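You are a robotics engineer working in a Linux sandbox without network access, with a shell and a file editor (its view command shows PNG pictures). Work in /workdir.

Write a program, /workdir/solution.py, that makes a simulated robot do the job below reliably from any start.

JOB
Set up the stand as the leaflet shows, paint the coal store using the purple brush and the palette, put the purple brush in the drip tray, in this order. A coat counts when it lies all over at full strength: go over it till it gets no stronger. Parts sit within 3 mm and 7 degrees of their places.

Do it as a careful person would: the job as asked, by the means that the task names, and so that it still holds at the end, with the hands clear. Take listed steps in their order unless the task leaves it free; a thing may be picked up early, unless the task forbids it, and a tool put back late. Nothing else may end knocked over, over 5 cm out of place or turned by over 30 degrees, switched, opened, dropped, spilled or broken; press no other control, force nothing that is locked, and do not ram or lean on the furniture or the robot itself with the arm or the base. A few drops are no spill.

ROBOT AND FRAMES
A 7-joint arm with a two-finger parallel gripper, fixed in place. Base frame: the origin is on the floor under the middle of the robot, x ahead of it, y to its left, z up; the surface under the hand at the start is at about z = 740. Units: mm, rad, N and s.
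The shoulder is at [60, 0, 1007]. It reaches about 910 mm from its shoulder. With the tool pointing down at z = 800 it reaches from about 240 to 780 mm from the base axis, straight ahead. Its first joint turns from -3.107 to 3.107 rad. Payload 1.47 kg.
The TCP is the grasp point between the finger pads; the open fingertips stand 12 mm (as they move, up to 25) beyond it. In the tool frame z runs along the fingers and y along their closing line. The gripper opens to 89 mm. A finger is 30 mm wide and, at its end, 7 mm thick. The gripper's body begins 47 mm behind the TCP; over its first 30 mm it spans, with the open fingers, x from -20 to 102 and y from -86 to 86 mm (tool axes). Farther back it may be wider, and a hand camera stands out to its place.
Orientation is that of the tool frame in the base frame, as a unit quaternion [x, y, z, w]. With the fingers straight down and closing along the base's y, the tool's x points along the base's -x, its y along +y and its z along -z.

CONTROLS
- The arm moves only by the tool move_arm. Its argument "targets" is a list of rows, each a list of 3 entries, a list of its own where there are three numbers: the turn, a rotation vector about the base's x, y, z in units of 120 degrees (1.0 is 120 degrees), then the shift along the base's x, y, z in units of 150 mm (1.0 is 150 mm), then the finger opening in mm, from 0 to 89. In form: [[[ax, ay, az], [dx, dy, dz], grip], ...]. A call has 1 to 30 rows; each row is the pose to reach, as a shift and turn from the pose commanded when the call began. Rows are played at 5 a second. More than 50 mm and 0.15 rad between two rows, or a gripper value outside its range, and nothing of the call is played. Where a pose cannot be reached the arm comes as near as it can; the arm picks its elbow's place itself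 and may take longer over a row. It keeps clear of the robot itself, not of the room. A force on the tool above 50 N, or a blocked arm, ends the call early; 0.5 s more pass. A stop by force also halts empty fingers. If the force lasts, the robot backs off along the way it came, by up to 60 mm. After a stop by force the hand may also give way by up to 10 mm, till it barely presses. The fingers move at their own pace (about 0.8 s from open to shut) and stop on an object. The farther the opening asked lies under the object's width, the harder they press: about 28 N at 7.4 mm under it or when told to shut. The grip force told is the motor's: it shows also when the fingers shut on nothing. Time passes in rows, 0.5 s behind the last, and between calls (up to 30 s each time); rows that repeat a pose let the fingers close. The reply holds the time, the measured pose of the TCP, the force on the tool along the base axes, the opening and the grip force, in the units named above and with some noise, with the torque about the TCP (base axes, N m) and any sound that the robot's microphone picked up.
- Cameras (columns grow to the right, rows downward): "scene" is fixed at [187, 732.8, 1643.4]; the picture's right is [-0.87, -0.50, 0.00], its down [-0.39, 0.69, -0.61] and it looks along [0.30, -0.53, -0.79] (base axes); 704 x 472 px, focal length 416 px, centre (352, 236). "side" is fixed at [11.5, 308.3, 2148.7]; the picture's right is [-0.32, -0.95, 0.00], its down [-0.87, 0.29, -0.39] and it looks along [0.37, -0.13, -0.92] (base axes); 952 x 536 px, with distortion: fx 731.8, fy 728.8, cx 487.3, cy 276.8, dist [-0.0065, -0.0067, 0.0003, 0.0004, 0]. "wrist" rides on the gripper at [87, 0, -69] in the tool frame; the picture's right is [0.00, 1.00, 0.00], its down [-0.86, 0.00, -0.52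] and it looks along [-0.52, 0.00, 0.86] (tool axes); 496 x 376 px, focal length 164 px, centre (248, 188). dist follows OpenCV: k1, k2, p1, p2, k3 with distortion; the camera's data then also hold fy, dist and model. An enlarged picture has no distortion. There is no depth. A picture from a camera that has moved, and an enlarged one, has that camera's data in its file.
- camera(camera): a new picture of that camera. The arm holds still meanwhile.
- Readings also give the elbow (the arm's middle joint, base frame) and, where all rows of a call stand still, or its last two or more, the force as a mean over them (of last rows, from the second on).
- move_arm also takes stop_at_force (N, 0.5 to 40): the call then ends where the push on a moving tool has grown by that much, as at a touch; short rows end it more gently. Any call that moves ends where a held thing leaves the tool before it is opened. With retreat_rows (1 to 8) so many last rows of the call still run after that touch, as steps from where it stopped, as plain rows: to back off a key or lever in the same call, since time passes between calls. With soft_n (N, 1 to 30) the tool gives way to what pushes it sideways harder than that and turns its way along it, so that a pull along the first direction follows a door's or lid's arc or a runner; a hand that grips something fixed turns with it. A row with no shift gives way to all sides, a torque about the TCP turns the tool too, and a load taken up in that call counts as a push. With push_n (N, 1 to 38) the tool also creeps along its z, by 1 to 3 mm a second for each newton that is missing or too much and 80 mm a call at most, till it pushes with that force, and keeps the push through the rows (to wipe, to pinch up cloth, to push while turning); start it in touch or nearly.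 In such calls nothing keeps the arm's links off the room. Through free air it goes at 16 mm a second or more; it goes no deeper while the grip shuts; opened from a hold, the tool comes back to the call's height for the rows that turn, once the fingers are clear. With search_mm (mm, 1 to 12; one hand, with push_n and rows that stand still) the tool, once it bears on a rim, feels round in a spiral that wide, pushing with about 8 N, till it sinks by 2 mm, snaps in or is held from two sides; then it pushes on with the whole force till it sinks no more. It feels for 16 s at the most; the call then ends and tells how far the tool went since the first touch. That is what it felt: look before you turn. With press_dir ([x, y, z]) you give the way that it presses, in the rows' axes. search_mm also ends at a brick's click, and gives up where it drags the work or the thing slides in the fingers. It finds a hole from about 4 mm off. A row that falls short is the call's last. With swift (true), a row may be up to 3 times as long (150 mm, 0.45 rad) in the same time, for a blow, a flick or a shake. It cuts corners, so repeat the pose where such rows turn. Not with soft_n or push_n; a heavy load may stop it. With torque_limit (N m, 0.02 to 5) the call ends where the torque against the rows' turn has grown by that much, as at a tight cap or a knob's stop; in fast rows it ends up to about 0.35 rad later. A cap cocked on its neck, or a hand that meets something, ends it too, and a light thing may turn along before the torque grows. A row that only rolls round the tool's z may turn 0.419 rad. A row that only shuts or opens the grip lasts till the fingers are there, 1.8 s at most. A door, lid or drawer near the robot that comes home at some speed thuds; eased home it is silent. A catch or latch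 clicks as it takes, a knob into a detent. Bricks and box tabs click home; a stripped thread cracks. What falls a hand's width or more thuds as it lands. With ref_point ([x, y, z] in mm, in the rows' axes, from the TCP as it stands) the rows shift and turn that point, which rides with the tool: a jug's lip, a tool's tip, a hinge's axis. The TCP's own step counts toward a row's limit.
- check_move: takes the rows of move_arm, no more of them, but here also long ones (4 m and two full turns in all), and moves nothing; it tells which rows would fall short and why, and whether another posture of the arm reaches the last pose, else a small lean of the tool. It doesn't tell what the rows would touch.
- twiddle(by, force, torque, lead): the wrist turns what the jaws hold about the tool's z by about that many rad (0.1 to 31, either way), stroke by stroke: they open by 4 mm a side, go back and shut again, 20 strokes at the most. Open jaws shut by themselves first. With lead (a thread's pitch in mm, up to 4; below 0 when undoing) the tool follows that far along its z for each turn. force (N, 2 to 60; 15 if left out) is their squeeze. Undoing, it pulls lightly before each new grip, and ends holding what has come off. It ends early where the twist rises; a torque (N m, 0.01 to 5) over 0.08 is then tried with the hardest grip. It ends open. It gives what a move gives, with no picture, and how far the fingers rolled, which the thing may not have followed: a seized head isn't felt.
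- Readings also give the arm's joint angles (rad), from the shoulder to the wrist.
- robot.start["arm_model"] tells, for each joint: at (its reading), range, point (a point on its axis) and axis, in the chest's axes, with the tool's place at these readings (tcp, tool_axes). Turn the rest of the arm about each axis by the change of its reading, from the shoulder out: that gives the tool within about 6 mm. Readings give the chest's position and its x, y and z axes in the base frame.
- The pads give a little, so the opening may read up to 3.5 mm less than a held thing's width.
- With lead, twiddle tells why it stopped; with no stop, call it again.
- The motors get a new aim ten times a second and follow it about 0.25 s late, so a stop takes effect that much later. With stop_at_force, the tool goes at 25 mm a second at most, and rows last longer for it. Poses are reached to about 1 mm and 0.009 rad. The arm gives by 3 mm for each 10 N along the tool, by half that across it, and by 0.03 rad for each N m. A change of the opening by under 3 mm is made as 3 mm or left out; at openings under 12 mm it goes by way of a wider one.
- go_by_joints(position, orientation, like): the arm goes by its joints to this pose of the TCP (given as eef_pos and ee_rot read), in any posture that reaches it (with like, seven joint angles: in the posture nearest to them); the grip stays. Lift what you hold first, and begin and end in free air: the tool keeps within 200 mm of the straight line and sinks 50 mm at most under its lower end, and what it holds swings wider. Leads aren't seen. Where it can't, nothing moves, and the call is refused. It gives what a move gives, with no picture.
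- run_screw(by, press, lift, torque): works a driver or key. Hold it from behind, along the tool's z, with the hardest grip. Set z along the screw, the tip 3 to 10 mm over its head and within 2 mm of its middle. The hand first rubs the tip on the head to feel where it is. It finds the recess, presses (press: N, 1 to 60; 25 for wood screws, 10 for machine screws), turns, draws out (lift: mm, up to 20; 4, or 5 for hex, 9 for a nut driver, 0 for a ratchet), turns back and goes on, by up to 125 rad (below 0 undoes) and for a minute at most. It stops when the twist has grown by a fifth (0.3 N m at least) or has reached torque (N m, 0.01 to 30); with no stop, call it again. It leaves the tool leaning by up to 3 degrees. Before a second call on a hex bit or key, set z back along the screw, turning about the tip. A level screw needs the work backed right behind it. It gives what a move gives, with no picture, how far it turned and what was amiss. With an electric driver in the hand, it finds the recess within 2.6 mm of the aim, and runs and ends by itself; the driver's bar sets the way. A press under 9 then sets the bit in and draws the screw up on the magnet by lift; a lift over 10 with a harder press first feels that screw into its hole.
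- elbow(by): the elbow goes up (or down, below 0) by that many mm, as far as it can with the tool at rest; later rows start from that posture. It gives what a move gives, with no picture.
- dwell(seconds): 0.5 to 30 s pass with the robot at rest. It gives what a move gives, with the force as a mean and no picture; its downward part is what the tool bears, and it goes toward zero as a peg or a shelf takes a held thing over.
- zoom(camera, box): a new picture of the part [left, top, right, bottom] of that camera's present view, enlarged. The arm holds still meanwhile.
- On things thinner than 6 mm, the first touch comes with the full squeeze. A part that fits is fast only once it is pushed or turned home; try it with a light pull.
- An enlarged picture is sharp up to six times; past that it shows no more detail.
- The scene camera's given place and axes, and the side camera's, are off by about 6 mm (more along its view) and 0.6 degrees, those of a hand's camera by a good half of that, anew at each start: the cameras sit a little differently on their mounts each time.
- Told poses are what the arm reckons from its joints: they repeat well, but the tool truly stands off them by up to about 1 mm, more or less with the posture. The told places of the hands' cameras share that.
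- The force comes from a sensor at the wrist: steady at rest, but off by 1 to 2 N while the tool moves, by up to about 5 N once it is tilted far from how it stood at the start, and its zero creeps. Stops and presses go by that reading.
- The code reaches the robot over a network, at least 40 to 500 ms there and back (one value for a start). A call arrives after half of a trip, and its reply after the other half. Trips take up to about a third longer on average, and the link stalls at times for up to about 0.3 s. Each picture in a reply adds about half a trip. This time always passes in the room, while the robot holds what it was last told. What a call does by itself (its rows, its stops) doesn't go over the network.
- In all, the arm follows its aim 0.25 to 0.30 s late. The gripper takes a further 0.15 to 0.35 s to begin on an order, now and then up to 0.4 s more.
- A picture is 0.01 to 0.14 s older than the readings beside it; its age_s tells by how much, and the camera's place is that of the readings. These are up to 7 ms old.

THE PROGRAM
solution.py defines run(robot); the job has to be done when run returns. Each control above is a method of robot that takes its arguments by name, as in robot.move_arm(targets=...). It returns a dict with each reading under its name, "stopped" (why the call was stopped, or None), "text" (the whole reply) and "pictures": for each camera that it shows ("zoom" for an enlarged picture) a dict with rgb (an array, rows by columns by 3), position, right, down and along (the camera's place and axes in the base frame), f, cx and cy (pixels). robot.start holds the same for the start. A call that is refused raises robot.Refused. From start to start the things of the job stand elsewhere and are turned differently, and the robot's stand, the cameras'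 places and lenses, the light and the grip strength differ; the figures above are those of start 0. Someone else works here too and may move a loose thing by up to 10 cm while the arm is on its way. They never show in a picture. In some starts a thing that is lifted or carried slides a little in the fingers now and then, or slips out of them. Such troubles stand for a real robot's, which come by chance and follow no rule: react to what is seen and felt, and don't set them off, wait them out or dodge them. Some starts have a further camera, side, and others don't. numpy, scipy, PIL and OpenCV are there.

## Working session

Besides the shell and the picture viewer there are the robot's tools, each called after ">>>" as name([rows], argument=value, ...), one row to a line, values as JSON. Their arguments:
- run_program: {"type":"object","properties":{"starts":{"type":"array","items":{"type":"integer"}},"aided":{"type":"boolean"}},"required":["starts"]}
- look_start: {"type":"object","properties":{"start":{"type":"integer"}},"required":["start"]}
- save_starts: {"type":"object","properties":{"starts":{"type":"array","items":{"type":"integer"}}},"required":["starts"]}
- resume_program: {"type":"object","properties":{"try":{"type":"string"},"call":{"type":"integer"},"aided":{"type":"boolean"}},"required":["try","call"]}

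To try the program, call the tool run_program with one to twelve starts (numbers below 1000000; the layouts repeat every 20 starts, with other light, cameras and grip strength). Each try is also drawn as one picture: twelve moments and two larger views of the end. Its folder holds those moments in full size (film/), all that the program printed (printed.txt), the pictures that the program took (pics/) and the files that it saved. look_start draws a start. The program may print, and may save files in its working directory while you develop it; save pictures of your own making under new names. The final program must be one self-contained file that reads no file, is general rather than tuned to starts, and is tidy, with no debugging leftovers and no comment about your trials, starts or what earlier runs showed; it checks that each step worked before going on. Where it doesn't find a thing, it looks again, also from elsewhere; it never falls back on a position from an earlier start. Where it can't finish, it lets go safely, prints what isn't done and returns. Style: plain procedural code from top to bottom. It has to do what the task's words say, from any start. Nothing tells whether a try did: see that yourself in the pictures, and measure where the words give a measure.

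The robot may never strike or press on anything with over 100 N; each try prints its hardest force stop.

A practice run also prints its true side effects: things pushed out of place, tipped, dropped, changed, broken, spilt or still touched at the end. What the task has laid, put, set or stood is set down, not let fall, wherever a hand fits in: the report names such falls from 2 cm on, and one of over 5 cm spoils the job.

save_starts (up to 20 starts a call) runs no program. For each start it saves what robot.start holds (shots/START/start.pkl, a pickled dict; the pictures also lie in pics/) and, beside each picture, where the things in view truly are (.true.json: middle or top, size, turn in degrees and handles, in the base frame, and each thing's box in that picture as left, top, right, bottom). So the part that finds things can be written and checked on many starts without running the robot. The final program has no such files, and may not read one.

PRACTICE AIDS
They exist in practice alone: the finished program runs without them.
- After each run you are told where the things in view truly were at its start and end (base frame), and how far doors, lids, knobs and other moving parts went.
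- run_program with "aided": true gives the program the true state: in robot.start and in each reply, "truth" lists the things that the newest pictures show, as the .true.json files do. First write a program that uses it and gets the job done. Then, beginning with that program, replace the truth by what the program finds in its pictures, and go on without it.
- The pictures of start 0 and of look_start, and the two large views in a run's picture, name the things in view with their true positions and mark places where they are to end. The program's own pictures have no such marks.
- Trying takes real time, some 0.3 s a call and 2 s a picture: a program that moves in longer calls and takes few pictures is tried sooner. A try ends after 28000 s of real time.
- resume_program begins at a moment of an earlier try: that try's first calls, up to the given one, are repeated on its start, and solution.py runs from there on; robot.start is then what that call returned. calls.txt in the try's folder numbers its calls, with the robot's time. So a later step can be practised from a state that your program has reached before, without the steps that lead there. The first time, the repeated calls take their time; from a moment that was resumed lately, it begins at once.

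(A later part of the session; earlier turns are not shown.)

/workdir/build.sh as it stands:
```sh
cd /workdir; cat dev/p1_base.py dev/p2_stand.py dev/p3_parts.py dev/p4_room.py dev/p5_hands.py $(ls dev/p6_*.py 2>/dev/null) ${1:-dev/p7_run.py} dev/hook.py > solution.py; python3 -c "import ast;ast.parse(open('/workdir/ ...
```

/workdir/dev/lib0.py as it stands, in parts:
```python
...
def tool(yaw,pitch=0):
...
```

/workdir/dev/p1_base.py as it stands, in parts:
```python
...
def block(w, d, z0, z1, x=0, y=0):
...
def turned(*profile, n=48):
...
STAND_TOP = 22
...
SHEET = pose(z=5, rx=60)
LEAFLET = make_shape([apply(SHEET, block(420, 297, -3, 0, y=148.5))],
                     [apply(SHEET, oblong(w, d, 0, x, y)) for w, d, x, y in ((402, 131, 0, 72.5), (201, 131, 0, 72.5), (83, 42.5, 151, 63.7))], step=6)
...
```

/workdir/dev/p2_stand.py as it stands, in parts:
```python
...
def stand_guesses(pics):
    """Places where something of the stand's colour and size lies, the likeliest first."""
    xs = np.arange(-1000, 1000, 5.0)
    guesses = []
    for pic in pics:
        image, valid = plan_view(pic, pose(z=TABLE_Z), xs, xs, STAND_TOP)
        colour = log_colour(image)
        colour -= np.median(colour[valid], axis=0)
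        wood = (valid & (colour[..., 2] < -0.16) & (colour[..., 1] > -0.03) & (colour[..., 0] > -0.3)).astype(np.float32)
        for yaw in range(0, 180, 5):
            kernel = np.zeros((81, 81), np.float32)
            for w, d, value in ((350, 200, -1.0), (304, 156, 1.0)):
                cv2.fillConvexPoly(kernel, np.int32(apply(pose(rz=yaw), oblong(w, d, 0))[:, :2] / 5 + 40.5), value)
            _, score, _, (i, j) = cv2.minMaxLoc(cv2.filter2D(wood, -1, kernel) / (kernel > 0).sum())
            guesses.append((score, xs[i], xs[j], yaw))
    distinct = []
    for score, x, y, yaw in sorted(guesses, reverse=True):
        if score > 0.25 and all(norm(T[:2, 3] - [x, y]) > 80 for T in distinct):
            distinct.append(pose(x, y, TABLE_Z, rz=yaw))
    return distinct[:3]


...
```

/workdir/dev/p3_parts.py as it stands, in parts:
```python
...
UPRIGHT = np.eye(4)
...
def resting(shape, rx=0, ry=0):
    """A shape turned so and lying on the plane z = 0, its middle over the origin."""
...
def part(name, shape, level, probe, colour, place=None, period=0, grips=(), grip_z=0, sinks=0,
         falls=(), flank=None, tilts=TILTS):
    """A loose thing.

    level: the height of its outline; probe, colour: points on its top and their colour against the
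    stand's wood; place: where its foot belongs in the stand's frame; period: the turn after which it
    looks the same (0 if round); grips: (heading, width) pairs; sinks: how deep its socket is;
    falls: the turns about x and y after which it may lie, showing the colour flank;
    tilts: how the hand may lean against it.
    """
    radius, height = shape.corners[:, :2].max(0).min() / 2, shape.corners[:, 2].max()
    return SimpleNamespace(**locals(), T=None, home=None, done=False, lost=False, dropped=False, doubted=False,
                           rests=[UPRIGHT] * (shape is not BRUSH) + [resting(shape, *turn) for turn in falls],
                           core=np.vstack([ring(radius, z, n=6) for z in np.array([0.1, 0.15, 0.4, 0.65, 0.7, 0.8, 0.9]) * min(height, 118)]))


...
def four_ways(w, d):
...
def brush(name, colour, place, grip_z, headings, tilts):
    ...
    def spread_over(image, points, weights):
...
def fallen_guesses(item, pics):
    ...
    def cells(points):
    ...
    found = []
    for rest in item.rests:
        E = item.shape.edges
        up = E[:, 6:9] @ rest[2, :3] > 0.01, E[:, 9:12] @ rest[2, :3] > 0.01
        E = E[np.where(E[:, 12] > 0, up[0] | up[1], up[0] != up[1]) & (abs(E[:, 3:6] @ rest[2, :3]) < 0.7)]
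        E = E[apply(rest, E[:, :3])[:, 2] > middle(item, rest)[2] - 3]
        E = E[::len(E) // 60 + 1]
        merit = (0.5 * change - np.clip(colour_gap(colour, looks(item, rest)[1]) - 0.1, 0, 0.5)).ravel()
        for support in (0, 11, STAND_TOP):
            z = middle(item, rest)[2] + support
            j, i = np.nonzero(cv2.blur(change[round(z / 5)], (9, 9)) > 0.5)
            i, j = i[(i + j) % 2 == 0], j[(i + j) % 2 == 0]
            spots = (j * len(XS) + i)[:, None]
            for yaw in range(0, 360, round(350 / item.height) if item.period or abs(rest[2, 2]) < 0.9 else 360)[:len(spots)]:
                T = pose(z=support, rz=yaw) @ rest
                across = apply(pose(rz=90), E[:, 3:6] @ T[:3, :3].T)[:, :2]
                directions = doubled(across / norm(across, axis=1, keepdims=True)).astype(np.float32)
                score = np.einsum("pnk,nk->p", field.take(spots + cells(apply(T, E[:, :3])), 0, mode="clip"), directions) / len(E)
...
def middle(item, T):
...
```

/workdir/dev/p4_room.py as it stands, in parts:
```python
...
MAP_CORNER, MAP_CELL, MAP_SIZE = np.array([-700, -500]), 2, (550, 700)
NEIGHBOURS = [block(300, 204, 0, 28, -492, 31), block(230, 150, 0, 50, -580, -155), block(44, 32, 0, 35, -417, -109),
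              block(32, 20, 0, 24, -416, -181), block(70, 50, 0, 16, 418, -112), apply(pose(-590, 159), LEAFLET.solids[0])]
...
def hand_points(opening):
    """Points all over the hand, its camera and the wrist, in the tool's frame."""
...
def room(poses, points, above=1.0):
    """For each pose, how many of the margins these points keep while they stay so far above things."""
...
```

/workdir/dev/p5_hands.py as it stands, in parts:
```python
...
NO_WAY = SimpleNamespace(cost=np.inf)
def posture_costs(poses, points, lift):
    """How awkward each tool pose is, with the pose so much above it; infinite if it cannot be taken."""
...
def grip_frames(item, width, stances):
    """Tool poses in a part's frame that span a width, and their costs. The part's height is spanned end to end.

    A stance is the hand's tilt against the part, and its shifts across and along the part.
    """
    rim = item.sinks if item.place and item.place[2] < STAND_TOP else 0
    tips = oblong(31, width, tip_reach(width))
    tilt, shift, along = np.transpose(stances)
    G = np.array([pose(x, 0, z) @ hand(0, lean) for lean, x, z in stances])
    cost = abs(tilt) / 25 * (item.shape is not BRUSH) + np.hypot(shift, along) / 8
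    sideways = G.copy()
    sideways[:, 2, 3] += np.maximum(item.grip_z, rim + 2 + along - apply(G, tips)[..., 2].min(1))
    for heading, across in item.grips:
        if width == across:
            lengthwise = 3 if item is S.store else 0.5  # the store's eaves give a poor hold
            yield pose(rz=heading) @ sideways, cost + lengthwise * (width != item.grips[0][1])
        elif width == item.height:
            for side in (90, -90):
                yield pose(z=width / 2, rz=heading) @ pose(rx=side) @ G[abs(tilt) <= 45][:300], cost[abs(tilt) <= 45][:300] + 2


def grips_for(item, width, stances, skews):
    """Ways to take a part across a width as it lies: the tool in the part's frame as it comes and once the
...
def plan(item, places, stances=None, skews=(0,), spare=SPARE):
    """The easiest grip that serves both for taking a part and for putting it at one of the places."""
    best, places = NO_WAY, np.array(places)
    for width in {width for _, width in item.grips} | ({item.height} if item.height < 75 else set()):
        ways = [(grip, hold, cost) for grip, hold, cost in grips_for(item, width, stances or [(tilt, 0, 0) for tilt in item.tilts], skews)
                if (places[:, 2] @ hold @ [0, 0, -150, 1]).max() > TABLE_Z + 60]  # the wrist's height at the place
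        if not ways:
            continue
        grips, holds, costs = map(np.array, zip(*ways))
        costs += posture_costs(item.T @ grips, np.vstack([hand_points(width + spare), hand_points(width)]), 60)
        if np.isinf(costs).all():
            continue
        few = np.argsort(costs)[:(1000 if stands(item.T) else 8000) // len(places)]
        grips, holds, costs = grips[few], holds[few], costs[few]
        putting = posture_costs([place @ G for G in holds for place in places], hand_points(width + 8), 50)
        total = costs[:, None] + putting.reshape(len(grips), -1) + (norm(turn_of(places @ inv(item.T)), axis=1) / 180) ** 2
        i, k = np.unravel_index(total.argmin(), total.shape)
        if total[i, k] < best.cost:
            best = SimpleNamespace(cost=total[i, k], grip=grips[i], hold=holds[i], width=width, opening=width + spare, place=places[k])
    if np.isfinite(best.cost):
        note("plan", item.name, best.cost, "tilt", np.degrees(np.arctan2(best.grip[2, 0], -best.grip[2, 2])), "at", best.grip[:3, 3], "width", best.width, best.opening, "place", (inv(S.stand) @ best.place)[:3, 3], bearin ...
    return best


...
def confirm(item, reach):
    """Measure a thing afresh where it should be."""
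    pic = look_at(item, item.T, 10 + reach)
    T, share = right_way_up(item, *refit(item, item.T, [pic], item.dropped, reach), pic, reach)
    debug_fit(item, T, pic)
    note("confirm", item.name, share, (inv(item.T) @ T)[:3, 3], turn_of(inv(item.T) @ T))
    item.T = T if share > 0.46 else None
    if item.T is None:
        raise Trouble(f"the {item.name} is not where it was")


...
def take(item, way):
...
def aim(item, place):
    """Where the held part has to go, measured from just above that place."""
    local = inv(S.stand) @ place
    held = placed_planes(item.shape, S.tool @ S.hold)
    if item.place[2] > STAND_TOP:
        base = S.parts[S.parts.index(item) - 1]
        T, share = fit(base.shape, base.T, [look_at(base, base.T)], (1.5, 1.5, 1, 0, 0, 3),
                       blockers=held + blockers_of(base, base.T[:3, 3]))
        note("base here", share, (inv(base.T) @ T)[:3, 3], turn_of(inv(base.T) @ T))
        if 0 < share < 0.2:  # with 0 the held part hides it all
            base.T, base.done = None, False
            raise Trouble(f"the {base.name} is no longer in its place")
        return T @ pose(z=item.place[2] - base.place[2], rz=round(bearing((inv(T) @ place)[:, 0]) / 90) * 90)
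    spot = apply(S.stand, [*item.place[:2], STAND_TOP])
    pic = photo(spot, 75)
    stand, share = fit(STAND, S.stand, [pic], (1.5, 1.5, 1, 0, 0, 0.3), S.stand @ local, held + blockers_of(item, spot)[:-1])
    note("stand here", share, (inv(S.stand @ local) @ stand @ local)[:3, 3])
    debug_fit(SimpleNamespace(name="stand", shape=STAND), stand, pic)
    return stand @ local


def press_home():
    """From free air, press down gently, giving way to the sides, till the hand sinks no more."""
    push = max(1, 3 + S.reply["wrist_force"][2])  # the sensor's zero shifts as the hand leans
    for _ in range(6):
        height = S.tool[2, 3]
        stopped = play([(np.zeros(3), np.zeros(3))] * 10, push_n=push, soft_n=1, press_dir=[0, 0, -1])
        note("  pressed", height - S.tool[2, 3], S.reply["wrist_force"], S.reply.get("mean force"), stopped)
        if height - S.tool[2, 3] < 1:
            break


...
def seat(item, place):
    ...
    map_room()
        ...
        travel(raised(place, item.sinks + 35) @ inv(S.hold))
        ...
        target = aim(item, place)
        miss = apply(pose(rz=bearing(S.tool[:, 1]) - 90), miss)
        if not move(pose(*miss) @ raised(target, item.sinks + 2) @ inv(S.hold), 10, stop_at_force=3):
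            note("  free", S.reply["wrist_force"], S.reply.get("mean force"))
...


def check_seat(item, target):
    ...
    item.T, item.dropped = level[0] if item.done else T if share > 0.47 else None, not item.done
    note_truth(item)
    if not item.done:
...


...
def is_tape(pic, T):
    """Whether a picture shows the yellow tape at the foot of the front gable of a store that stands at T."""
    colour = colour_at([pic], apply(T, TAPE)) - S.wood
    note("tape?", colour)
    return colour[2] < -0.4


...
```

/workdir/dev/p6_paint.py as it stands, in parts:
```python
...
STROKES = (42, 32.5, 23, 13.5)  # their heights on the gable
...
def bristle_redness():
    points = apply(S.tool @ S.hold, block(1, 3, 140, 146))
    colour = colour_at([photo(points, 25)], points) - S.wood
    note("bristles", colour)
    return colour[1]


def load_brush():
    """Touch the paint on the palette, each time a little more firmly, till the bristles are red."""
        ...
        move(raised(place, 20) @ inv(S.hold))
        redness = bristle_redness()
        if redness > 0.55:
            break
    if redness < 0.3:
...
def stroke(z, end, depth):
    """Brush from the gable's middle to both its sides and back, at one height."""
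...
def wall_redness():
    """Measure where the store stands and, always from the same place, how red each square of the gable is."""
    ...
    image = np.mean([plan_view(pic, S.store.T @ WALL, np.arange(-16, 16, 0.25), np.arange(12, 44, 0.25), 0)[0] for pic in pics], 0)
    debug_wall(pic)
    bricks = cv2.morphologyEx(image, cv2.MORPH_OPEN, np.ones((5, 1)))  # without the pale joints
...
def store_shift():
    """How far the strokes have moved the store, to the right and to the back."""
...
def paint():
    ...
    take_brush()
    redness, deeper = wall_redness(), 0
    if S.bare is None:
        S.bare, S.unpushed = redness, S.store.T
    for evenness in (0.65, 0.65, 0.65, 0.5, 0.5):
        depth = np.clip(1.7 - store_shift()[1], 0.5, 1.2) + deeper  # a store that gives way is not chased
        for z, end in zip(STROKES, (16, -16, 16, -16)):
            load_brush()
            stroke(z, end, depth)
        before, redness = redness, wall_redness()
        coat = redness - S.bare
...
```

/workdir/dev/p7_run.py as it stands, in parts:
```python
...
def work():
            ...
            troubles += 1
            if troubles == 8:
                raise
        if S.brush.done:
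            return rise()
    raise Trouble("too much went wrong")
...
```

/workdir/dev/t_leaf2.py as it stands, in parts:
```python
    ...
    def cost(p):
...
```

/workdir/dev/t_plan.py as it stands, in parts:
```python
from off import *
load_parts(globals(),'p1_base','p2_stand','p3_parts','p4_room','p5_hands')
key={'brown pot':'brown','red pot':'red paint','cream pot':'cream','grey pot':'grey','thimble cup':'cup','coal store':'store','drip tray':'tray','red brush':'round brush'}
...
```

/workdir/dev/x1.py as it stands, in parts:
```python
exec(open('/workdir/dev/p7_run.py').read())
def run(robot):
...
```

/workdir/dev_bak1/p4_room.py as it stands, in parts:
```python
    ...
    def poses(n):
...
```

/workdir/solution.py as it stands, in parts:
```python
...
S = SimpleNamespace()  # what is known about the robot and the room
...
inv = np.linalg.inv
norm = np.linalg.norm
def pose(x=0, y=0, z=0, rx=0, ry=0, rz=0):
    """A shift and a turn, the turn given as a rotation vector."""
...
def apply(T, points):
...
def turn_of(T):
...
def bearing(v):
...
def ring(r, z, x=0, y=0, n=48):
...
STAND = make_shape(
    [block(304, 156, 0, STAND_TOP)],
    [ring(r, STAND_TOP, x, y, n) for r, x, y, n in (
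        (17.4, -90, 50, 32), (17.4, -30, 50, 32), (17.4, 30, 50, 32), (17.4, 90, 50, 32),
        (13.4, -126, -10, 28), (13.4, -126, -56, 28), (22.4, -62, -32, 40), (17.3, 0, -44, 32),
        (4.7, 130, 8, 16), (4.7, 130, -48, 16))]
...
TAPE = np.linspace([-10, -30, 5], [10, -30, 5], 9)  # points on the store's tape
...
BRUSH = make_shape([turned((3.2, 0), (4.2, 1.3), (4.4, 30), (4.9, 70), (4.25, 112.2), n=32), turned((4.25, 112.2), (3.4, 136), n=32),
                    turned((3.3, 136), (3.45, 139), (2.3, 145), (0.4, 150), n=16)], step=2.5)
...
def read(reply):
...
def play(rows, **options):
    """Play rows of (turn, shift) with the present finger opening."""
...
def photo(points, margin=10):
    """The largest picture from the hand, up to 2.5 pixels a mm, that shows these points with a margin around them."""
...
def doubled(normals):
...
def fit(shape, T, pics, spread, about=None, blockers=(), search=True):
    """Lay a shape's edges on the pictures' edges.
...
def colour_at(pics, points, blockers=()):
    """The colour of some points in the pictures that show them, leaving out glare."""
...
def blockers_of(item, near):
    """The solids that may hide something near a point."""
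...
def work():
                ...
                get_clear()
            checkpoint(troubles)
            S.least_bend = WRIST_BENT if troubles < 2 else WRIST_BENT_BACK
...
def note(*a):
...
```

```bash
cd /workdir && cat > /tmp/e2.py <<'EOF'
def sub(f, a, b):
    p = '/workdir/dev/' + f
    s = open(p).read()
    assert s.count(a) == 1, (f, a, s.count(a))
    open(p, 'w').write(s.replace(a, b))
sub('p6_paint.py', '''    redness, deeper = wall_redness(), 0
''', '''    redness, rows, deeper = wall_redness(), list(zip(STROKES, (16, -16, 16, -16))), 0
''')
sub('p6_paint.py', '''np.clip(1.7 - store_shift()[1], 0.5, 1.2)''', '''np.clip(2 - store_shift()[1], 0.8, 1.2)''')
sub('p6_paint.py', '''        for z, end in zip(STROKES, (16, -16, 16, -16)):
            load_brush()
            stroke(z, end, depth)
''', '''        for z, end in rows:
            load_brush()
            stroke(z, end, depth)
        rows.reverse()  # a coat's first strokes bear best
''')
sub('p5_hands.py', '''        stopped = play([(np.zeros(3), np.zeros(3))] * 10, push_n=push, soft_n=1, press_dir=[0, 0, -1])
        note("  pressed", height - S.tool[2, 3], S.reply["wrist_force"], S.reply.get("mean force"), stopped)
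''', '''        play([(np.zeros(3), np.zeros(3))] * 10, push_n=push, soft_n=1, press_dir=[0, 0, -1])
        note("  pressed", height - S.tool[2, 3], S.reply["wrist_force"])
''')
sub('p5_hands.py', '''    stand, share = fit(STAND, S.stand, [pic], (1.5, 1.5, 1, 0, 0, 0.3), S.stand @ local, held + blockers_of(item, spot)[:-1])
    note("stand here", share, ''', '''    stand = fit(STAND, S.stand, [pic], (1.5, 1.5, 1, 0, 0, 0.3), S.stand @ local, held + blockers_of(item, spot)[:-1])[0]
    note("stand here", ''')
sub('p5_hands.py', '''    colour = colour_at([pic], apply(T, TAPE)) - S.wood
    note("tape?", colour)
    return colour[2] < -0.4
''', '''    note("tape?", colour_at([pic], apply(T, TAPE)) - S.wood)
    return (colour_at([pic], apply(T, TAPE)) - S.wood)[2] < -0.4
''')
sub('p6_paint.py', '''    colour = colour_at([photo(points, 25)], points) - S.wood
    note("bristles", colour)
    return colour[1]
''', '''    return (colour_at([photo(points, 25)], points) - S.wood)[1]
''')
sub('p6_paint.py', '''        redness = bristle_redness()
''', '''        redness = bristle_redness()
        note("bristles", redness)
''')
EOF
python3 /tmp/e2.py && cat > strip.py <<'EOF'
import ast, re
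parts = ['p1_base', 'p2_stand', 'p3_parts', 'p4_room', 'p5_hands', 'p6_paint', 'p7_run']
src = '\n\n'.join(open(f'/workdir/dev/{p}.py').read().strip('\n') + '\n' for p in parts)
DEBUG = {'note', 'debug_fit', 'debug_wall', 'note_truth', 'checkpoint'}
def dbg(n): return isinstance(n, ast.Expr) and isinstance(n.value, ast.Call) and getattr(n.value.func, 'id', None) in DEBUG
drop = set()
for n in ast.walk(ast.parse(src)):
    if dbg(n) or isinstance(n, ast.If) and not n.orelse and all(map(dbg, n.body)):
        drop |= set(range(n.lineno, n.end_lineno + 1))
out = ''.join(l for i, l in enumerate(src.splitlines(True), 1) if i not in drop)
out = re.sub(r'\n{4,}', '\n\n\n', out)
tree = ast.parse(out)
open('/workdir/solution.py', 'w').write(out)
import builtins
top = {t.id for n in tree.body if isinstance(n, ast.Assign) for x in n.targets for t in ast.walk(x) if isinstance(t, ast.Name)}
top |= {n.name for n in tree.body if isinstance(n, (ast.FunctionDef, ast.ClassDef))}
top |= {(a.asname or a.name) for n in tree.body if isinstance(n, (ast.Import, ast.ImportFrom)) for a in n.names}
loads = {n.id for n in ast.walk(tree) if isinstance(n, ast.Name) and isinstance(n.ctx, ast.Load)}
print('unused top-level:', top - loads)
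for f in tree.body:
    if isinstance(f, ast.FunctionDef):
        st = {n.id for n in ast.walk(f) if isinstance(n, ast.Name) and isinstance(n.ctx, ast.Store)} | {a.arg for a in ast.walk(f) if isinstance(a, ast.arg)}
        st |= {n.name for n in ast.walk(f) if isinstance(n, (ast.FunctionDef, ast.ExceptHandler)) and n is not f and n.name}
        ld = {n.id for n in ast.walk(f) if isinstance(n, ast.Name) and isinstance(n.ctx, ast.Load)}
        if st - ld - {'_'} and f.name != 'part': print('unused in', f.name, st - ld - {'_'})
        if ld - st - top - set(dir(builtins)): print('undefined in', f.name, ld - st - top - set(dir(builtins)))
attrs = lambda ctx: {n.attr for n in ast.walk(tree) if isinstance(n, ast.Attribute) and getattr(n.value, 'id', 0) == 'S' and isinstance(n.ctx, ctx)}
print('S unread', attrs(ast.Store) - attrs(ast.Load), 'S unset', attrs(ast.Load) - attrs(ast.Store))
lines = out.splitlines()
print(len(lines), 'lines;', sum(len(l) > 120 for l in lines), 'over 120;', sum(len(l) > 130 for l in lines), 'over 130')
EOF
python3 strip.py; awk 'length>125 {print FILENAME":"FNR": "$0}' solution.py | cut -c1-200
```

```text
unused top-level: {'run'}
unused in work {'trouble'}
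S unread set() S unset set()
1689 lines; 50 over 120; 20 over 130
solution.py:133: STORE = make_shape([block(46.2, 60, 0, 7), block(43.4, 59, 7, 49.3), np.vstack([oblong(49.5, 60, 49.3), oblong(0.2, 60, 67.3)])])
solution.py:136: TRAY = make_shape([block(180, 50, 0, 4), *[block(180, 4, 4, 12, y=y) for y in (-23, 23)], *[block(4, 50, 4, 12, x) for x in (-88, 88)]])
solution.py:140:                      [apply(SHEET, oblong(w, d, 0, x, y)) for w, d, x, y in ((402, 131, 0, 72.5), (201, 131, 0, 72.5), (83, 42.5, 151, 63.7))], step=6)
solution.py:141: BRUSH = make_shape([turned((3.2, 0), (4.2, 1.3), (4.4, 30), (4.9, 70), (4.25, 112.2), n=32), turned((4.25, 112.2), (3.4, 136), n=32),
solution.py:564:                            core=np.vstack([ring(radius, z, n=6) for z in np.array([0.1, 0.15, 0.4, 0.65, 0.7, 0.8, 0.9]) * min(height, 118)]))
solution.py:576:     return part(name, BRUSH, 0, ring(2, 20), colour, place, 0, [(heading, 9.5) for heading in headings], grip_z, 18, [(0, 90)], None, tilts)
solution.py:585:     sponge = part("sponge", SPONGE, 29, ring(6, 30), (-0.26, -0.48, -0.62), (-134, 50, 14), 180, four_ways(20, 32), 20, 8, [side, end])
solution.py:590:     beaker = part("beaker", BEAKER, 48, ring(20.5, 48), (0.2, -0.19, 0.34), (-62, -32, 12), 0, all_round(44), 38, 10, [side, over])
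solution.py:591:     handle = part("handle", HANDLE, 46, ring(12, 48), (-0.13, 0.05, 0.01), (0, -44, 5), 90, all_round(34), 40, 17, [side], (-0.2, 0.08, -0.1))
solution.py:592:     cradle = part("cradle", CRADLE, 14, ring(17, 10), (-0.78, -0.07, 0.32), (0, -44, 53), 180, four_ways(54, 68), 7, 9, [side, end, over])
solution.py:595:     brushes = [brush("red brush", (-0.55, 1.15, 0.15), (130, y, 4), 74, (0, 12, -12, 168, 180, 192), (-40, -48, -56, 58, 66, 90))
solution.py:610:     return [T @ pose(z=16, rz=heading) @ pose(ry=lean) @ pose(z=-13, rz=-heading) for lean in (18, 36) for heading in range(0, 360, 45)]
solution.py:664:     scores = np.array([sum(spread_over(field[..., k], apply(pose(rz=yaw), edges[:, :3]), doubled(apply(pose(rz=yaw + 90), edges[:, 3:6]))[:, k])
solution.py:703:                 score = np.einsum("pnk,nk->p", field.take(spots + cells(apply(T, E[:, :3])), 0, mode="clip"), directions) / len(E)
solution.py:746:         about, spread = pose(*middle(item, T), rz=bearing(T[:, 2])), [3 * reach, reach, 0.7, 0, 0.5, reach * 100 / item.height]
solution.py:870:     racks = [apply(to_stand @ item.home, block(30, 22, z - 4.5, z + 4.5, 12)) for item in S.things if item.home is not None for z in (33, 102)]
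solution.py:871:     racks += [np.minimum(np.vstack([a, b]), [np.inf, np.inf, 12]) for a, b in combinations(racks, 2) if norm(a[0] - b[0]) < 50]
solution.py:895:         grid = np.array(list(product(*[np.linspace(a, b, int((b - a) / step) + 2) for a, b in zip(corners.min(0), corners.max(0))])))
solution.py:935:     return np.array([pose(*S.pivots[0, :2], rz=beta) @ pose(reach, 0, z, rz=heading) @ pose(rx=lean_x, ry=lean_y) @ pose(rx=180)
solution.py:942:     need = max(norm(np.diff(rough[:, :3, 3], axis=0), axis=1).max() / step, norm(turn_of(rough[1:] @ inv(rough[:-1])), axis=1).max() / turn)
solution.py:1051:                 yield pose(z=width / 2, rz=heading) @ pose(rx=side) @ G[abs(tilt) <= 45][:300], cost[abs(tilt) <= 45][:300] + 2
solution.py:1079:         ways = [(grip, hold, cost) for grip, hold, cost in grips_for(item, width, stances or [(tilt, 0, 0) for tilt in item.tilts], skews)
solution.py:1093:             best = SimpleNamespace(cost=total[i, k], grip=grips[i], hold=holds[i], width=width, opening=width + spare, place=places[k])
solution.py:1296:         best = min(best, SimpleNamespace(**{**vars(way), "cost": way.cost + 2 * tight + 4 * (rests is on_side)}), key=lambda way: way.cost)
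solution.py:1308:     tools = np.array([top @ hand(heading, tilt) @ pose(z=-tip_reach(0)) for tilt in (0, 20) for heading in range(0, 360, 30)])
solution.py:1351:     for miss in [(0, 0, 0), (0, 0, 0), (1.5, 0, 0), (-1.5, 0, 0), (0, 1.5, 0), (0, -1.5, 0), (3, 0, 0), (-3, 0, 0), *ring(2.4, 0, n=8)]:
solution.py:1412:     eyes = [apply(T, [x, -y, z]) for y, z in ((150, 110), (160, 150), (170, 190), (150, 220), (220, 280)) for x in (0, 60, -60)]
solution.py:1476:     place = easiest([brush_pose(S.palette.T, (0, 0, PAINT_TOP), back + turn, pitch) for pitch in (45, 35) for turn in (0, 10)], 30)
solution.py:1519:     image = np.mean([plan_view(pic, S.store.T @ WALL, np.arange(-16, 16, 0.25), np.arange(12, 44, 0.25), 0)[0] for pic in pics], 0)
solution.py:1573:         return S.brush.T is not None and (abs(apply(inv(S.tray.T) @ S.brush.T, [[0, 0, 0], [0, 0, 150]])) < [86, 21, 13]).all()
```

```bash
cd /workdir && cat > /tmp/e3.py <<'EOF'
def sub(f, a, b):
    p = '/workdir/dev/' + f
    s = open(p).read()
    assert s.count(a) == 1, (f, a, s.count(a))
    open(p, 'w').write(s.replace(a, b))
sub('p7_run.py', '''            if troubles == 8:
                raise
''', '''            if troubles == 8:
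                raise
            print(f"Trying again, as {trouble}.")
''')
sub('p4_room.py', '''NEIGHBOURS = [''', '''# room that is left to the work on either side of the mat
NEIGHBOURS = [''')
sub('p3_parts.py', '''        about, spread = pose(*middle(item, T), rz=bearing(T[:, 2])), [3 * reach, reach, 0.7, 0, 0.5, reach * 100 / item.height]
    else:
        about, spread = T, [reach,''', '''        about = pose(*middle(item, T), rz=bearing(T[:, 2]))
        spread = [3 * reach, reach, 0.7, 0, 0.5, reach * 100 / item.height]
    else:
        about = T
        spread = [reach,''')
sub('p4_room.py', '''    need = max(norm(np.diff(rough[:, :3, 3], axis=0), axis=1).max() / step, norm(turn_of(rough[1:] @ inv(rough[:-1])), axis=1).max() / turn)
''', '''    need = max(norm(np.diff(rough[:, :3, 3], axis=0), axis=1).max() / step,
               norm(turn_of(rough[1:] @ inv(rough[:-1])), axis=1).max() / turn)
''')
sub('p5_hands.py', '''            for side in (90, -90):
                yield pose(z=width / 2, rz=heading) @ pose(rx=side) @ G[abs(tilt) <= 45][:300], cost[abs(tilt) <= 45][:300] + 2
''', '''            steep = np.flatnonzero(abs(tilt) <= 45)[:300]
            for side in (90, -90):
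                yield pose(z=width / 2, rz=heading) @ pose(rx=side) @ G[steep], cost[steep] + 2
''')
sub('p5_hands.py', '''        ways = [(grip, hold, cost) for grip, hold, cost in grips_for(item, width, stances or [(tilt, 0, 0) for tilt in item.tilts], skews)
''', '''        ways = [(grip, hold, cost) for grip, hold, cost in grips_for(item, width, stances, skews)
''')
sub('p5_hands.py', '''    best, places = NO_WAY, np.array(places)
''', '''    best, places = NO_WAY, np.array(places)
    stances = stances or [(tilt, 0, 0) for tilt in item.tilts]
''')
sub('p5_hands.py', '''        best = min(best, SimpleNamespace(**{**vars(way), "cost": way.cost + 2 * tight + 4 * (rests is on_side)}), key=lambda way: way.cost)
''', '''        way.cost += 2 * tight + 4 * (rests is on_side)
        if way.cost < best.cost:
            best = way
''')
sub('p5_hands.py', '''    for miss in [(0, 0, 0), (0, 0, 0), (1.5, 0, 0), (-1.5, 0, 0), (0, 1.5, 0), (0, -1.5, 0), (3, 0, 0), (-3, 0, 0), *ring(2.4, 0, n=8)]:
''', '''    misses = (0, 0), (0, 0), (1.5, 0), (-1.5, 0), (0, 1.5), (0, -1.5), (3, 0), (-3, 0), *ring(2.4, 0, n=8)[:, :2]
    for x, y in misses:
''')
sub('p5_hands.py', '''- 90), miss)
''', '''- 90), [x, y, 0])
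''')
sub('p6_paint.py', '''        return S.brush.T is not None and (abs(apply(inv(S.tray.T) @ S.brush.T, [[0, 0, 0], [0, 0, 150]])) < [86, 21, 13]).all()
''', '''        ends = [[0, 0, 0], [0, 0, 150]]
        return S.brush.T is not None and (abs(apply(inv(S.tray.T) @ S.brush.T, ends)) < [86, 21, 13]).all()
''')
sub('p3_parts.py', '''    return SimpleNamespace(**locals(), T=None, home=None, done=False, lost=False, dropped=False, doubted=False,
                           rests=[UPRIGHT] * (shape is not BRUSH) + [resting(shape, *turn) for turn in falls],
                           core=np.vstack([ring(radius, z, n=6) for z in np.array([0.1, 0.15, 0.4, 0.65, 0.7, 0.8, 0.9]) * min(height, 118)]))
''', '''    rests = [UPRIGHT] * (shape is not BRUSH) + [resting(shape, *turn) for turn in falls]
    core = np.vstack([ring(radius, share * min(height, 118), n=6) for share in (0.1, 0.15, 0.4, 0.65, 0.7, 0.8, 0.9)])
    return SimpleNamespace(**locals(), T=None, home=None, done=False, lost=False, dropped=False, doubted=False)
''')
sub('p3_parts.py', '''    scores = np.array([sum(spread_over(field[..., k], apply(pose(rz=yaw), edges[:, :3]), doubled(apply(pose(rz=yaw + 90), edges[:, 3:6]))[:, k])
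                           for k in (0, 1)) for yaw in yaws])
''', '''    outlines = [(apply(pose(rz=yaw), edges[:, :3]), doubled(apply(pose(rz=yaw + 90), edges[:, 3:6]))) for yaw in yaws]
    scores = np.array([sum(spread_over(field[..., k], points, directions[:, k]) for k in (0, 1))
                       for points, directions in outlines])
''')
sub('p3_parts.py', '''                score = np.einsum("pnk,nk->p", field.take(spots + cells(apply(T, E[:, :3])), 0, mode="clip"), directions) / len(E)
''', '''                outlines = field.take(spots + cells(apply(T, E[:, :3])), 0, mode="clip")
                score = np.einsum("pnk,nk->p", outlines, directions) / len(E)
''')
sub('p4_room.py', '''        grid = np.array(list(product(*[np.linspace(a, b, int((b - a) / step) + 2) for a, b in zip(corners.min(0), corners.max(0))])))
''', '''        axes = [np.linspace(a, b, int((b - a) / step) + 2) for a, b in zip(corners.min(0), corners.max(0))]
        grid = np.array(list(product(*axes)))
''')
sub('p4_room.py', '''    return np.array([pose(*S.pivots[0, :2], rz=beta) @ pose(reach, 0, z, rz=heading) @ pose(rx=lean_x, ry=lean_y) @ pose(rx=180)
                     for beta''', '''    return np.array([pose(*S.pivots[0, :2], rz=beta) @ pose(reach, 0, z, rz=heading)
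                     @ pose(rx=lean_x, ry=lean_y) @ pose(rx=180)
                     for beta''')
EOF
python3 /tmp/e3.py && python3 strip.py; awk 'length>120 {print FNR": "$0}' solution.py | cut -c1-200
```

```text
unused top-level: {'run'}
S unread set() S unset set()
1704 lines; 38 over 120; 13 over 130
107:     """A round shape that is open at the top: its rim shows the outer edge on the far side, the inner on the near side."""
133: STORE = make_shape([block(46.2, 60, 0, 7), block(43.4, 59, 7, 49.3), np.vstack([oblong(49.5, 60, 49.3), oblong(0.2, 60, 67.3)])])
136: TRAY = make_shape([block(180, 50, 0, 4), *[block(180, 4, 4, 12, y=y) for y in (-23, 23)], *[block(4, 50, 4, 12, x) for x in (-88, 88)]])
140:                      [apply(SHEET, oblong(w, d, 0, x, y)) for w, d, x, y in ((402, 131, 0, 72.5), (201, 131, 0, 72.5), (83, 42.5, 151, 63.7))], step=6)
141: BRUSH = make_shape([turned((3.2, 0), (4.2, 1.3), (4.4, 30), (4.9, 70), (4.25, 112.2), n=32), turned((4.25, 112.2), (3.4, 136), n=32),
258:     return [np.array([[end * x, side * (opening / 2 + y), tip_reach(opening) + z] for x, y, z in profile for end in (-1, 1)])
425:     image, clear = (cv2.warpPerspective(a, lens @ grid, (len(xs), len(ys)), flags=cv2.INTER_LINEAR | cv2.WARP_INVERSE_MAP)
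462:         wood = (valid & (colour[..., 2] < -0.16) & (colour[..., 1] > -0.03) & (colour[..., 0] > -0.3)).astype(np.float32)
576:     return part(name, BRUSH, 0, ring(2, 20), colour, place, 0, [(heading, 9.5) for heading in headings], grip_z, 18, [(0, 90)], None, tilts)
585:     sponge = part("sponge", SPONGE, 29, ring(6, 30), (-0.26, -0.48, -0.62), (-134, 50, 14), 180, four_ways(20, 32), 20, 8, [side, end])
588:     S.palette = part("palette", PALETTE, 16, ring(9, 18), (-0.55, 0.66, -0.29), (62, -32, 16), 180, four_ways(42, 52), 10, 6,
590:     beaker = part("beaker", BEAKER, 48, ring(20.5, 48), (0.2, -0.19, 0.34), (-62, -32, 12), 0, all_round(44), 38, 10, [side, over])
591:     handle = part("handle", HANDLE, 46, ring(12, 48), (-0.13, 0.05, 0.01), (0, -44, 5), 90, all_round(34), 40, 17, [side], (-0.2, 0.08, -0.1))
592:     cradle = part("cradle", CRADLE, 14, ring(17, 10), (-0.78, -0.07, 0.32), (0, -44, 53), 180, four_ways(54, 68), 7, 9, [side, end, over])
593:     S.store = part("coal store", STORE, 50, ring(12, 58), (-0.75, -0.16, 0.43), (0, -44, 63), 360, four_ways(49, 60), 45, 4,
595:     brushes = [brush("red brush", (-0.55, 1.15, 0.15), (130, y, 4), 74, (0, 12, -12, 168, 180, 192), (-40, -48, -56, 58, 66, 90))
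610:     return [T @ pose(z=16, rz=heading) @ pose(ry=lean) @ pose(z=-13, rz=-heading) for lean in (18, 36) for heading in range(0, 360, 45)]
700:             for yaw in range(0, 360, round(350 / item.height) if item.period or abs(rest[2, 2]) < 0.9 else 360)[:len(spots)]:
776:     """A brush on its rack is a bar of its handle's colour, with the bright ferrule and the tan bristles beyond one end."""
788:             ways = [pose(x, y, RACK_Z, rz=angle + 90 * (size[1] > size[0]) + flip) @ pose(-55.7, ry=90) for flip in (0, 180)]
828:     """Look for a thing in the pictures, as things are laid out and, after the first look, also as it may have fallen."""
855:             fits = [fit(LEAFLET, T @ pose(x, y), views, (20, 7, 0, 0, 0, 3)) for x, y in product((-15, 15), (-5, 5, 15))]
868:               block(32, 20, 0, 24, -416, -181), block(70, 50, 0, 16, 418, -112), apply(pose(-590, 159), LEAFLET.solids[0])]
875:     racks = [apply(to_stand @ item.home, block(30, 22, z - 4.5, z + 4.5, 12)) for item in S.things if item.home is not None for z in (33, 102)]
876:     racks += [np.minimum(np.vstack([a, b]), [np.inf, np.inf, 12]) for a, b in combinations(racks, 2) if norm(a[0] - b[0]) < 50]
917:     x, y, z = (inv(S.stand) @ np.reshape(poses, (-1, 4, 4)))[:, :3].swapaxes(0, 1) @ np.c_[points, np.ones(len(points))].T
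918:     i, j = (((v - low) / MAP_CELL + 0.5).astype(int).clip(0, n - 1) for v, low, n in zip((x, y), MAP_CORNER, MAP_SIZE[::-1]))
964:     """The lowest free way from here to a pose, as polar poses. The hand is drawn in or levelled only if it has to be."""
1100:         total = costs[:, None] + putting.reshape(len(grips), -1) + (norm(turn_of(places @ inv(item.T)), axis=1) / 180) ** 2
1103:             best = SimpleNamespace(cost=total[i, k], grip=grips[i], hold=holds[i], width=width, opening=width + spare, place=places[k])
1267:     stand = fit(STAND, S.stand, [pic], (1.5, 1.5, 1, 0, 0, 0.3), S.stand @ local, held + blockers_of(item, spot)[:-1])[0]
1320:     tools = np.array([top @ hand(heading, tilt) @ pose(z=-tip_reach(0)) for tilt in (0, 20) for heading in range(0, 360, 30)])
1323:     for shift in sorted(shifts, key=lambda shift: -room([pose(*point + shift) for point in around], np.zeros((1, 3))).sum()):
1361:     """Lower the held part into its socket. If it bears on the rim, try again a little off, first along the line of sight."""
1425:     eyes = [apply(T, [x, -y, z]) for y, z in ((150, 110), (160, 150), (170, 190), (150, 220), (220, 280)) for x in (0, 60, -60)]
1462:     costs = posture_costs(np.array(places) @ inv(S.hold), hand_points(int(S.width)), lift) + 0.05 * np.arange(len(places))
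1489:     place = easiest([brush_pose(S.palette.T, (0, 0, PAINT_TOP), back + turn, pitch) for pitch in (45, 35) for turn in (0, 10)], 30)
1532:     image = np.mean([plan_view(pic, S.store.T @ WALL, np.arange(-16, 16, 0.25), np.arange(12, 44, 0.25), 0)[0] for pic in pics], 0)
```

```bash
cd /workdir && cp solution.py /tmp/before_wrap.py && cat > /tmp/e4.py <<'EOF'
import glob
def wrap(start, at):
    """Break the line that begins with start before the text at, aligned with the innermost open bracket."""
    hits = 0
    for p in glob.glob('/workdir/dev/p[1-7]_*.py'):
        if p.split('/')[-1] not in ('p1_base.py', 'p2_stand.py', 'p3_parts.py', 'p4_room.py', 'p5_hands.py', 'p6_paint.py', 'p7_run.py'): continue
        L = open(p).read().split('\n')
        for i, l in enumerate(L):
            if l.strip().startswith(start) and len(l) > 120:
                k = l.index(at)
                stack = []
                for j, c in enumerate(l[:k]):
                    if c in '([{': stack.append(j)
                    elif c in ')]}' and stack: stack.pop()
                indent = stack[-1] + 1 if stack else len(l) - len(l.lstrip())
                L[i] = l[:k].rstrip() + '\n' + ' ' * indent + l[k:]
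                hits += 1
        open(p, 'w').write('\n'.join(L))
    assert hits == 1, (start, hits)
for a in [('"""A round shape', 'the inner on'), ('STORE =', 'np.vstack'), ('TRAY =', '*[block(4, 50'),
          ('[apply(SHEET, oblong', 'for w, d'), ('BRUSH =', 'turned((4.25'), ('return [np.array([[end', 'for x, y, z'),
          ('image, clear =', 'flags='), ('return part(name, BRUSH', '[(0, 90)]'), ('sponge =', '[side'), ('beaker =', '[side'),
          ('handle =', '[side'), ('cradle =', '[side'), ('brushes =', '(-40, -48'), ('return [T @ pose(z=16', 'for lean'),
          ('"""A brush on its', 'beyond one'), ('ways = [pose(x, y, RACK', 'for flip'), ('"""Look for a thing', 'also as it'),
          ('fits = [fit(LEAFLET', 'for x, y in'), ('block(32, 20', 'apply(pose'), ('racks = [', 'for item'), ('racks += [', 'for a, b'),
          ('i, j = (((v', 'for v, low'), ('"""The lowest free', 'The hand is'), ('best = SimpleNamespace(cost', 'width=width'),
          ('stand = fit(STAND', 'held + '), ('tools = np.array', 'for tilt'), ('"""Lower the held', 'If it bears'),
          ('eyes = [', 'for x in'), ('place = easiest', 'for pitch'), ('image = np.mean', 'for pic in')]:
    wrap(*a)
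def sub(f, a, b):
    p = '/workdir/dev/' + f
    s = open(p).read()
    assert s.count(a) == 1, (f, a, s.count(a))
    open(p, 'w').write(s.replace(a, b))
sub('p3_parts.py', '180, four_ways(42, 52), 10, 6,\n                     [side', '180, four_ways(42, 52),\n                     10, 6, [side')
sub('p3_parts.py', '360, four_ways(49, 60), 45, 4,\n                   [(0, 88)', '360, four_ways(49, 60),\n                   45, 4, [(0, 88)')
EOF
python3 /tmp/e4.py && python3 strip.py && python3 - <<'EOF'
import ast
def d(f):
    t = ast.parse(open(f).read())
    for n in ast.walk(t):
        if isinstance(n, ast.Constant) and isinstance(n.value, str): n.value = ' '.join(n.value.split())
    return ast.dump(t)
print(d('/tmp/before_wrap.py') == d('/workdir/solution.py'))
EOF
cat > /tmp/e5.py <<'EOF'
def sub(f, a, b):
    p = '/workdir/dev/' + f
    s = open(p).read()
    assert s.count(a) == 1, (f, a, s.count(a))
    open(p, 'w').write(s.replace(a, b))
sub('p2_stand.py', '''        colour -= np.median(colour[valid], axis=0)
        wood = (valid & (colour[..., 2] < -0.16) & (colour[..., 1] > -0.03) & (colour[..., 0] > -0.3)).astype(np.float32)
''', '''        light, red, blue = np.moveaxis(colour - np.median(colour[valid], axis=0), -1, 0)
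        wood = (valid & (blue < -0.16) & (red > -0.03) & (light > -0.3)).astype(np.float32)
''')
sub('p3_parts.py', '''        for support in (0, 11, STAND_TOP):
''', '''        yaws = range(0, 360, round(350 / item.height) if item.period or abs(rest[2, 2]) < 0.9 else 360)
        for support in (0, 11, STAND_TOP):
''')
sub('p3_parts.py', '''            for yaw in range(0, 360, round(350 / item.height) if item.period or abs(rest[2, 2]) < 0.9 else 360)[:len(spots)]:
''', '''            for yaw in yaws[:len(spots)]:
''')
sub('p4_room.py', '''    x, y, z = (inv(S.stand) @ np.reshape(poses, (-1, 4, 4)))[:, :3].swapaxes(0, 1) @ np.c_[points, np.ones(len(points))].T
''', '''    poses = inv(S.stand) @ np.reshape(poses, (-1, 4, 4))
    x, y, z = poses[:, :3].swapaxes(0, 1) @ np.c_[points, np.ones(len(points))].T
''')
sub('p5_hands.py', '''        total = costs[:, None] + putting.reshape(len(grips), -1) + (norm(turn_of(places @ inv(item.T)), axis=1) / 180) ** 2
''', '''        turning = (norm(turn_of(places @ inv(item.T)), axis=1) / 180) ** 2
        total = costs[:, None] + putting.reshape(len(grips), -1) + turning
''')
sub('p5_hands.py', '''    for shift in sorted(shifts, key=lambda shift: -room([pose(*point + shift) for point in around], np.zeros((1, 3))).sum()):
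''', '''    space = np.array([room([pose(*point + shift) for point in around], np.zeros((1, 3))).sum() for shift in shifts])
    for shift in shifts[np.argsort(-space, kind="stable")]:
''')
sub('p6_paint.py', '''    costs = posture_costs(np.array(places) @ inv(S.hold), hand_points(int(S.width)), lift) + 0.05 * np.arange(len(places))
''', '''    costs = posture_costs(np.array(places) @ inv(S.hold), hand_points(int(S.width)), lift)
    costs += 0.05 * np.arange(len(places))
''')
EOF
python3 /tmp/e5.py && python3 strip.py && grep -n "#" solution.py | grep -v -- "-----" | cut -c1-170; sed -n '/-- the job$/,$p' solution.py
```

```text
unused top-level: {'run'}
S unread set() S unset set()
1734 lines; 7 over 120; 0 over 130
True
unused top-level: {'run'}
S unread set() S unset set()
1739 lines; 1 over 120; 0 over 130
18:S = SimpleNamespace()  # what is known about the robot and the room
136:TAPE = np.linspace([-10, -30, 5], [10, -30, 5], 9)  # points on the store's tape
140:TRAY.edges = make_shape([block(180, 50, 10, 12)], step=4).edges  # only its rim's outside shows clearly
152:WRIST_BENT, WRIST_BENT_BACK = 0.12, -1.2  # the least bend of the wrist as a rule, and at need
547:RACK_Z = 16  # of a brush on its rack
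548:XS, YS = np.arange(-480, 560, 1.5), np.arange(-290, 300, 1.5)  # the part of the table that is searched
885:# room that is left to the work on either side of the mat
1006:    if S.held is not None:  # it may slide down in the fingers
1044:SPARE = 14  # how much wider than a thing the fingers open
1045:CRAMP = np.array([np.inf, 9, 4, 1.5, 0.5, 0])  # the cost of keeping only so many margins
1080:            lengthwise = 3 if item is S.store else 0.5  # the store's eaves give a poor hold
1115:                if (places[:, 2] @ hold @ [0, 0, -150, 1]).max() > TABLE_Z + 60]  # the wrist's height at the place
1288:        if 0 < share < 0.2:  # with 0 the held part hides it all
1301:    push = max(1, 3 + S.reply["wrist_force"][2])  # the sensor's zero shifts as the hand leans
1323:    release(4 if item.shape is BRUSH else 8)  # opened wider, the fingers would jam in the drip tray
1475:PAINT_TOP = 18  # of the paint on the palette
1477:WALL = pose(y=-29.5, rx=90)  # in the store's frame: x to the right, y up, z out of the taped gable
1478:STROKES = (42, 32.5, 23, 13.5)  # their heights on the gable
1568:    bricks = cv2.morphologyEx(image, cv2.MORPH_OPEN, np.ones((5, 1)))  # without the pale joints
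1584:        depth = np.clip(2 - store_shift()[1], 0.8, 1.2) + deeper  # a store that gives way is not chased
1588:        rows.reverse()  # a coat's first strokes bear best
# ---------------------------------------------------------------- the job

SURVEY = (-300, -120), (-200, 60), (-70, -130), (70, 60), (200, -120), (300, 40)


def get_ready(robot):
    S.robot, S.mount, S.grip, S.held = robot, NOMINAL_CAMERA, 89, None
    S.view, S.bare, S.unpushed, S.inspected, S.painted = None, None, None, False, False
    read(robot.start)
    learn_arm(robot.start)
    list_things()
    find_stand()
    near = calibrate()
    S.first_look = pics = survey(SURVEY)
    S.wood = colour_at(pics, apply(S.stand, np.linspace([-140, -72, STAND_TOP], [140, -72, STAND_TOP])))
    find_leaflet(pics + near)
    for item in S.things:
        locate(item, pics)


def look_again(troubles):
    """Survey the table again, every other time from new places, and find what is not where it was."""
    rise()
    if S.held is None:
        fingers(89)
    pics = survey(np.add(SURVEY, apply(pose(rz=70 * troubles), [0 if troubles % 2 else 45, 0, 0])[:2]))
    for item in S.things:
        if item.T is not None and not item.done and likeness(item, item.T, pics, item.dropped)[1] < 0.42:
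            item.T = None
    for item in S.things:
        if item.T is None and item is not S.held:
            locate(item, pics)


def next_part(left):
    """Within a step the order is free: a fallen part is cleared away first, and one that is hard to get at
    waits till others have made room."""
    efforts = []
    left = sorted(left, key=lambda item: not item.dropped)
    for item in left:
        effort = 0 if len(left) == 1 else np.inf if item.T is None else plan_seating(item).cost
        efforts.append(effort if effort < 7 or item.T is None else min(effort, plan_fetching(item).cost, 99))
        if efforts[-1] < (99 if item.dropped else 7):
            return located(item)
    return located(left[np.argmin(efforts)])


def put_in_place(item):
    way = make_ready(item, plan_store if item is S.store else plan_seating)
    take(item, way)
    seat(item, way.place)
    if item is S.store and (pic := look_at_gable(item.T)) and not is_tape(pic, item.T):
        item.done = False
        raise Trouble("the taped gable is not at the front")


def next_step():
    for step in S.steps:
        if left := [item for item in step if not item.done]:
            return put_in_place(next_part(left))
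    if not S.inspected:
        return inspect_stand()
    lay_brush() if S.painted else paint()


def work():
    """Take step after step. After a trouble, get clear, see where things are now, and go on from there."""
    troubles = 0
    for _ in range(60):
        try:
            if troubles > (S.held is S.brush and S.store.done):
                S.inspected = False
                get_clear()
            S.least_bend = WRIST_BENT if troubles < 2 else WRIST_BENT_BACK
            if any(item.T is None and item is not S.held for item in S.things):
                look_again(troubles)
            if troubles == 3:
                inspect_stand()
            next_step()
            troubles = 0
        except Trouble as trouble:
            troubles += 1
            if troubles == 8:
                raise
            print(f"Trying again, as {trouble}.")
        if S.brush.done:
            return rise()
    raise Trouble("too much went wrong")


def run(robot):
    try:
        get_ready(robot)
        work()
    except Trouble as trouble:
        left = [f"put the {item.name} in place" for item in S.parts if not item.done]
        left += ["paint the gable"] * (not S.painted) + ["lay the purple brush in the tray"] * (not S.brush.done)
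        print(f"Stopped, as {trouble}. Not done: {', '.join(left)}.")
        for step in [get_clear] * (S.held is not None) + [rise]:
            with suppress(Trouble):
                step()
```

```bash
cd /workdir && cp solution.py final_v1.py && grep -n -i -E "truth|note\(|debug|pickle|open\(|checkpoint" solution.py; python3 -c "import solution; print('imports ok')"
```

```text
imports ok
```

>>> run_program(starts=[60])

```text
start 60: the program ran to its end; ended at 1176 s after 567 calls; force stops 0; side effects: none; picture: runs/053_start60/film.png
truly, at the start (base frame, mm): stubby brown paint pot middle [581.0, 538.0, 775.0], turned 29.0 degrees; stubby red paint pot middle [674.0, 560.0, 775.0], turned 60.0 degrees; stubby cream paint pot middle [500.0, 540.0, 775.0], turned 64.0 degrees; stubby grey paint pot middle [415.0, 519.0, 775.0], turned -157.0 degrees; thimble cup middle [434.0, 32.0, 753.0], turned -80.0 degrees; thimble cup middle [375.0, 25.0, 753.0], turned 15.0 degrees; brush washing beaker middle [389.0, 586.0, 764.0], turned -92.0 degrees; dabbing sponge middle [617.0, 459.0, 755.0], turned -121.0 degrees; wooden painting handle middle [374.0, -47.0, 768.0], turned -36.0 degrees; model cradle middle [597.0, 45.0, 747.0], turned 151.0 degrees; coal store middle [668.0, -45.0, 774.0], turned 0.0 degrees; palette middle [480.0, -59.0, 749.0], turned -62.0 degrees; red round brush middle [432.0, 372.0, 756.0], turned 1.0 degrees; red round brush middle [474.0, 372.0, 756.0], turned 1.0 degrees; purple brush middle [474.0, 166.0, 756.0], turned 1.0 degrees; drip tray top [407.0, 164.0, 744.0], turned -90.0 degrees
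truly, at the end (base frame, mm): stubby brown paint pot middle [641.0, 355.0, 783.0], turned 29.0 degrees; stubby red paint pot middle [642.0, 296.0, 783.0], turned 68.0 degrees; stubby cream paint pot middle [642.0, 235.0, 783.0], turned 79.0 degrees; stubby grey paint pot middle [642.0, 175.0, 783.0], turned -172.0 degrees; thimble cup middle [582.0, 391.0, 767.0], turned -80.0 degrees; thimble cup middle [536.0, 391.0, 767.0], turned -45.0 degrees; brush washing beaker middle [560.0, 327.0, 776.0], turned -92.0 degrees; dabbing sponge middle [642.0, 400.0, 769.0], turned -90.0 degrees; wooden painting handle middle [548.0, 265.0, 773.0], turned -1.0 degrees; model cradle middle [548.0, 265.0, 800.0], turned 89.0 degrees; coal store middle [549.0, 264.0, 837.0], turned -91.0 degrees; palette middle [560.0, 203.0, 765.0], turned -90.0 degrees; red round brush middle [600.0, 135.0, 819.0], turned 140.0 degrees; red round brush middle [544.0, 135.0, 819.0], turned -18.0 degrees; purple brush middle [407.0, 164.0, 749.0], turned -2.0 degrees; drip tray top [405.0, 164.0, 744.0], turned -90.0 degrees
Trying again, as the red pot slipped out of the fingers.
```

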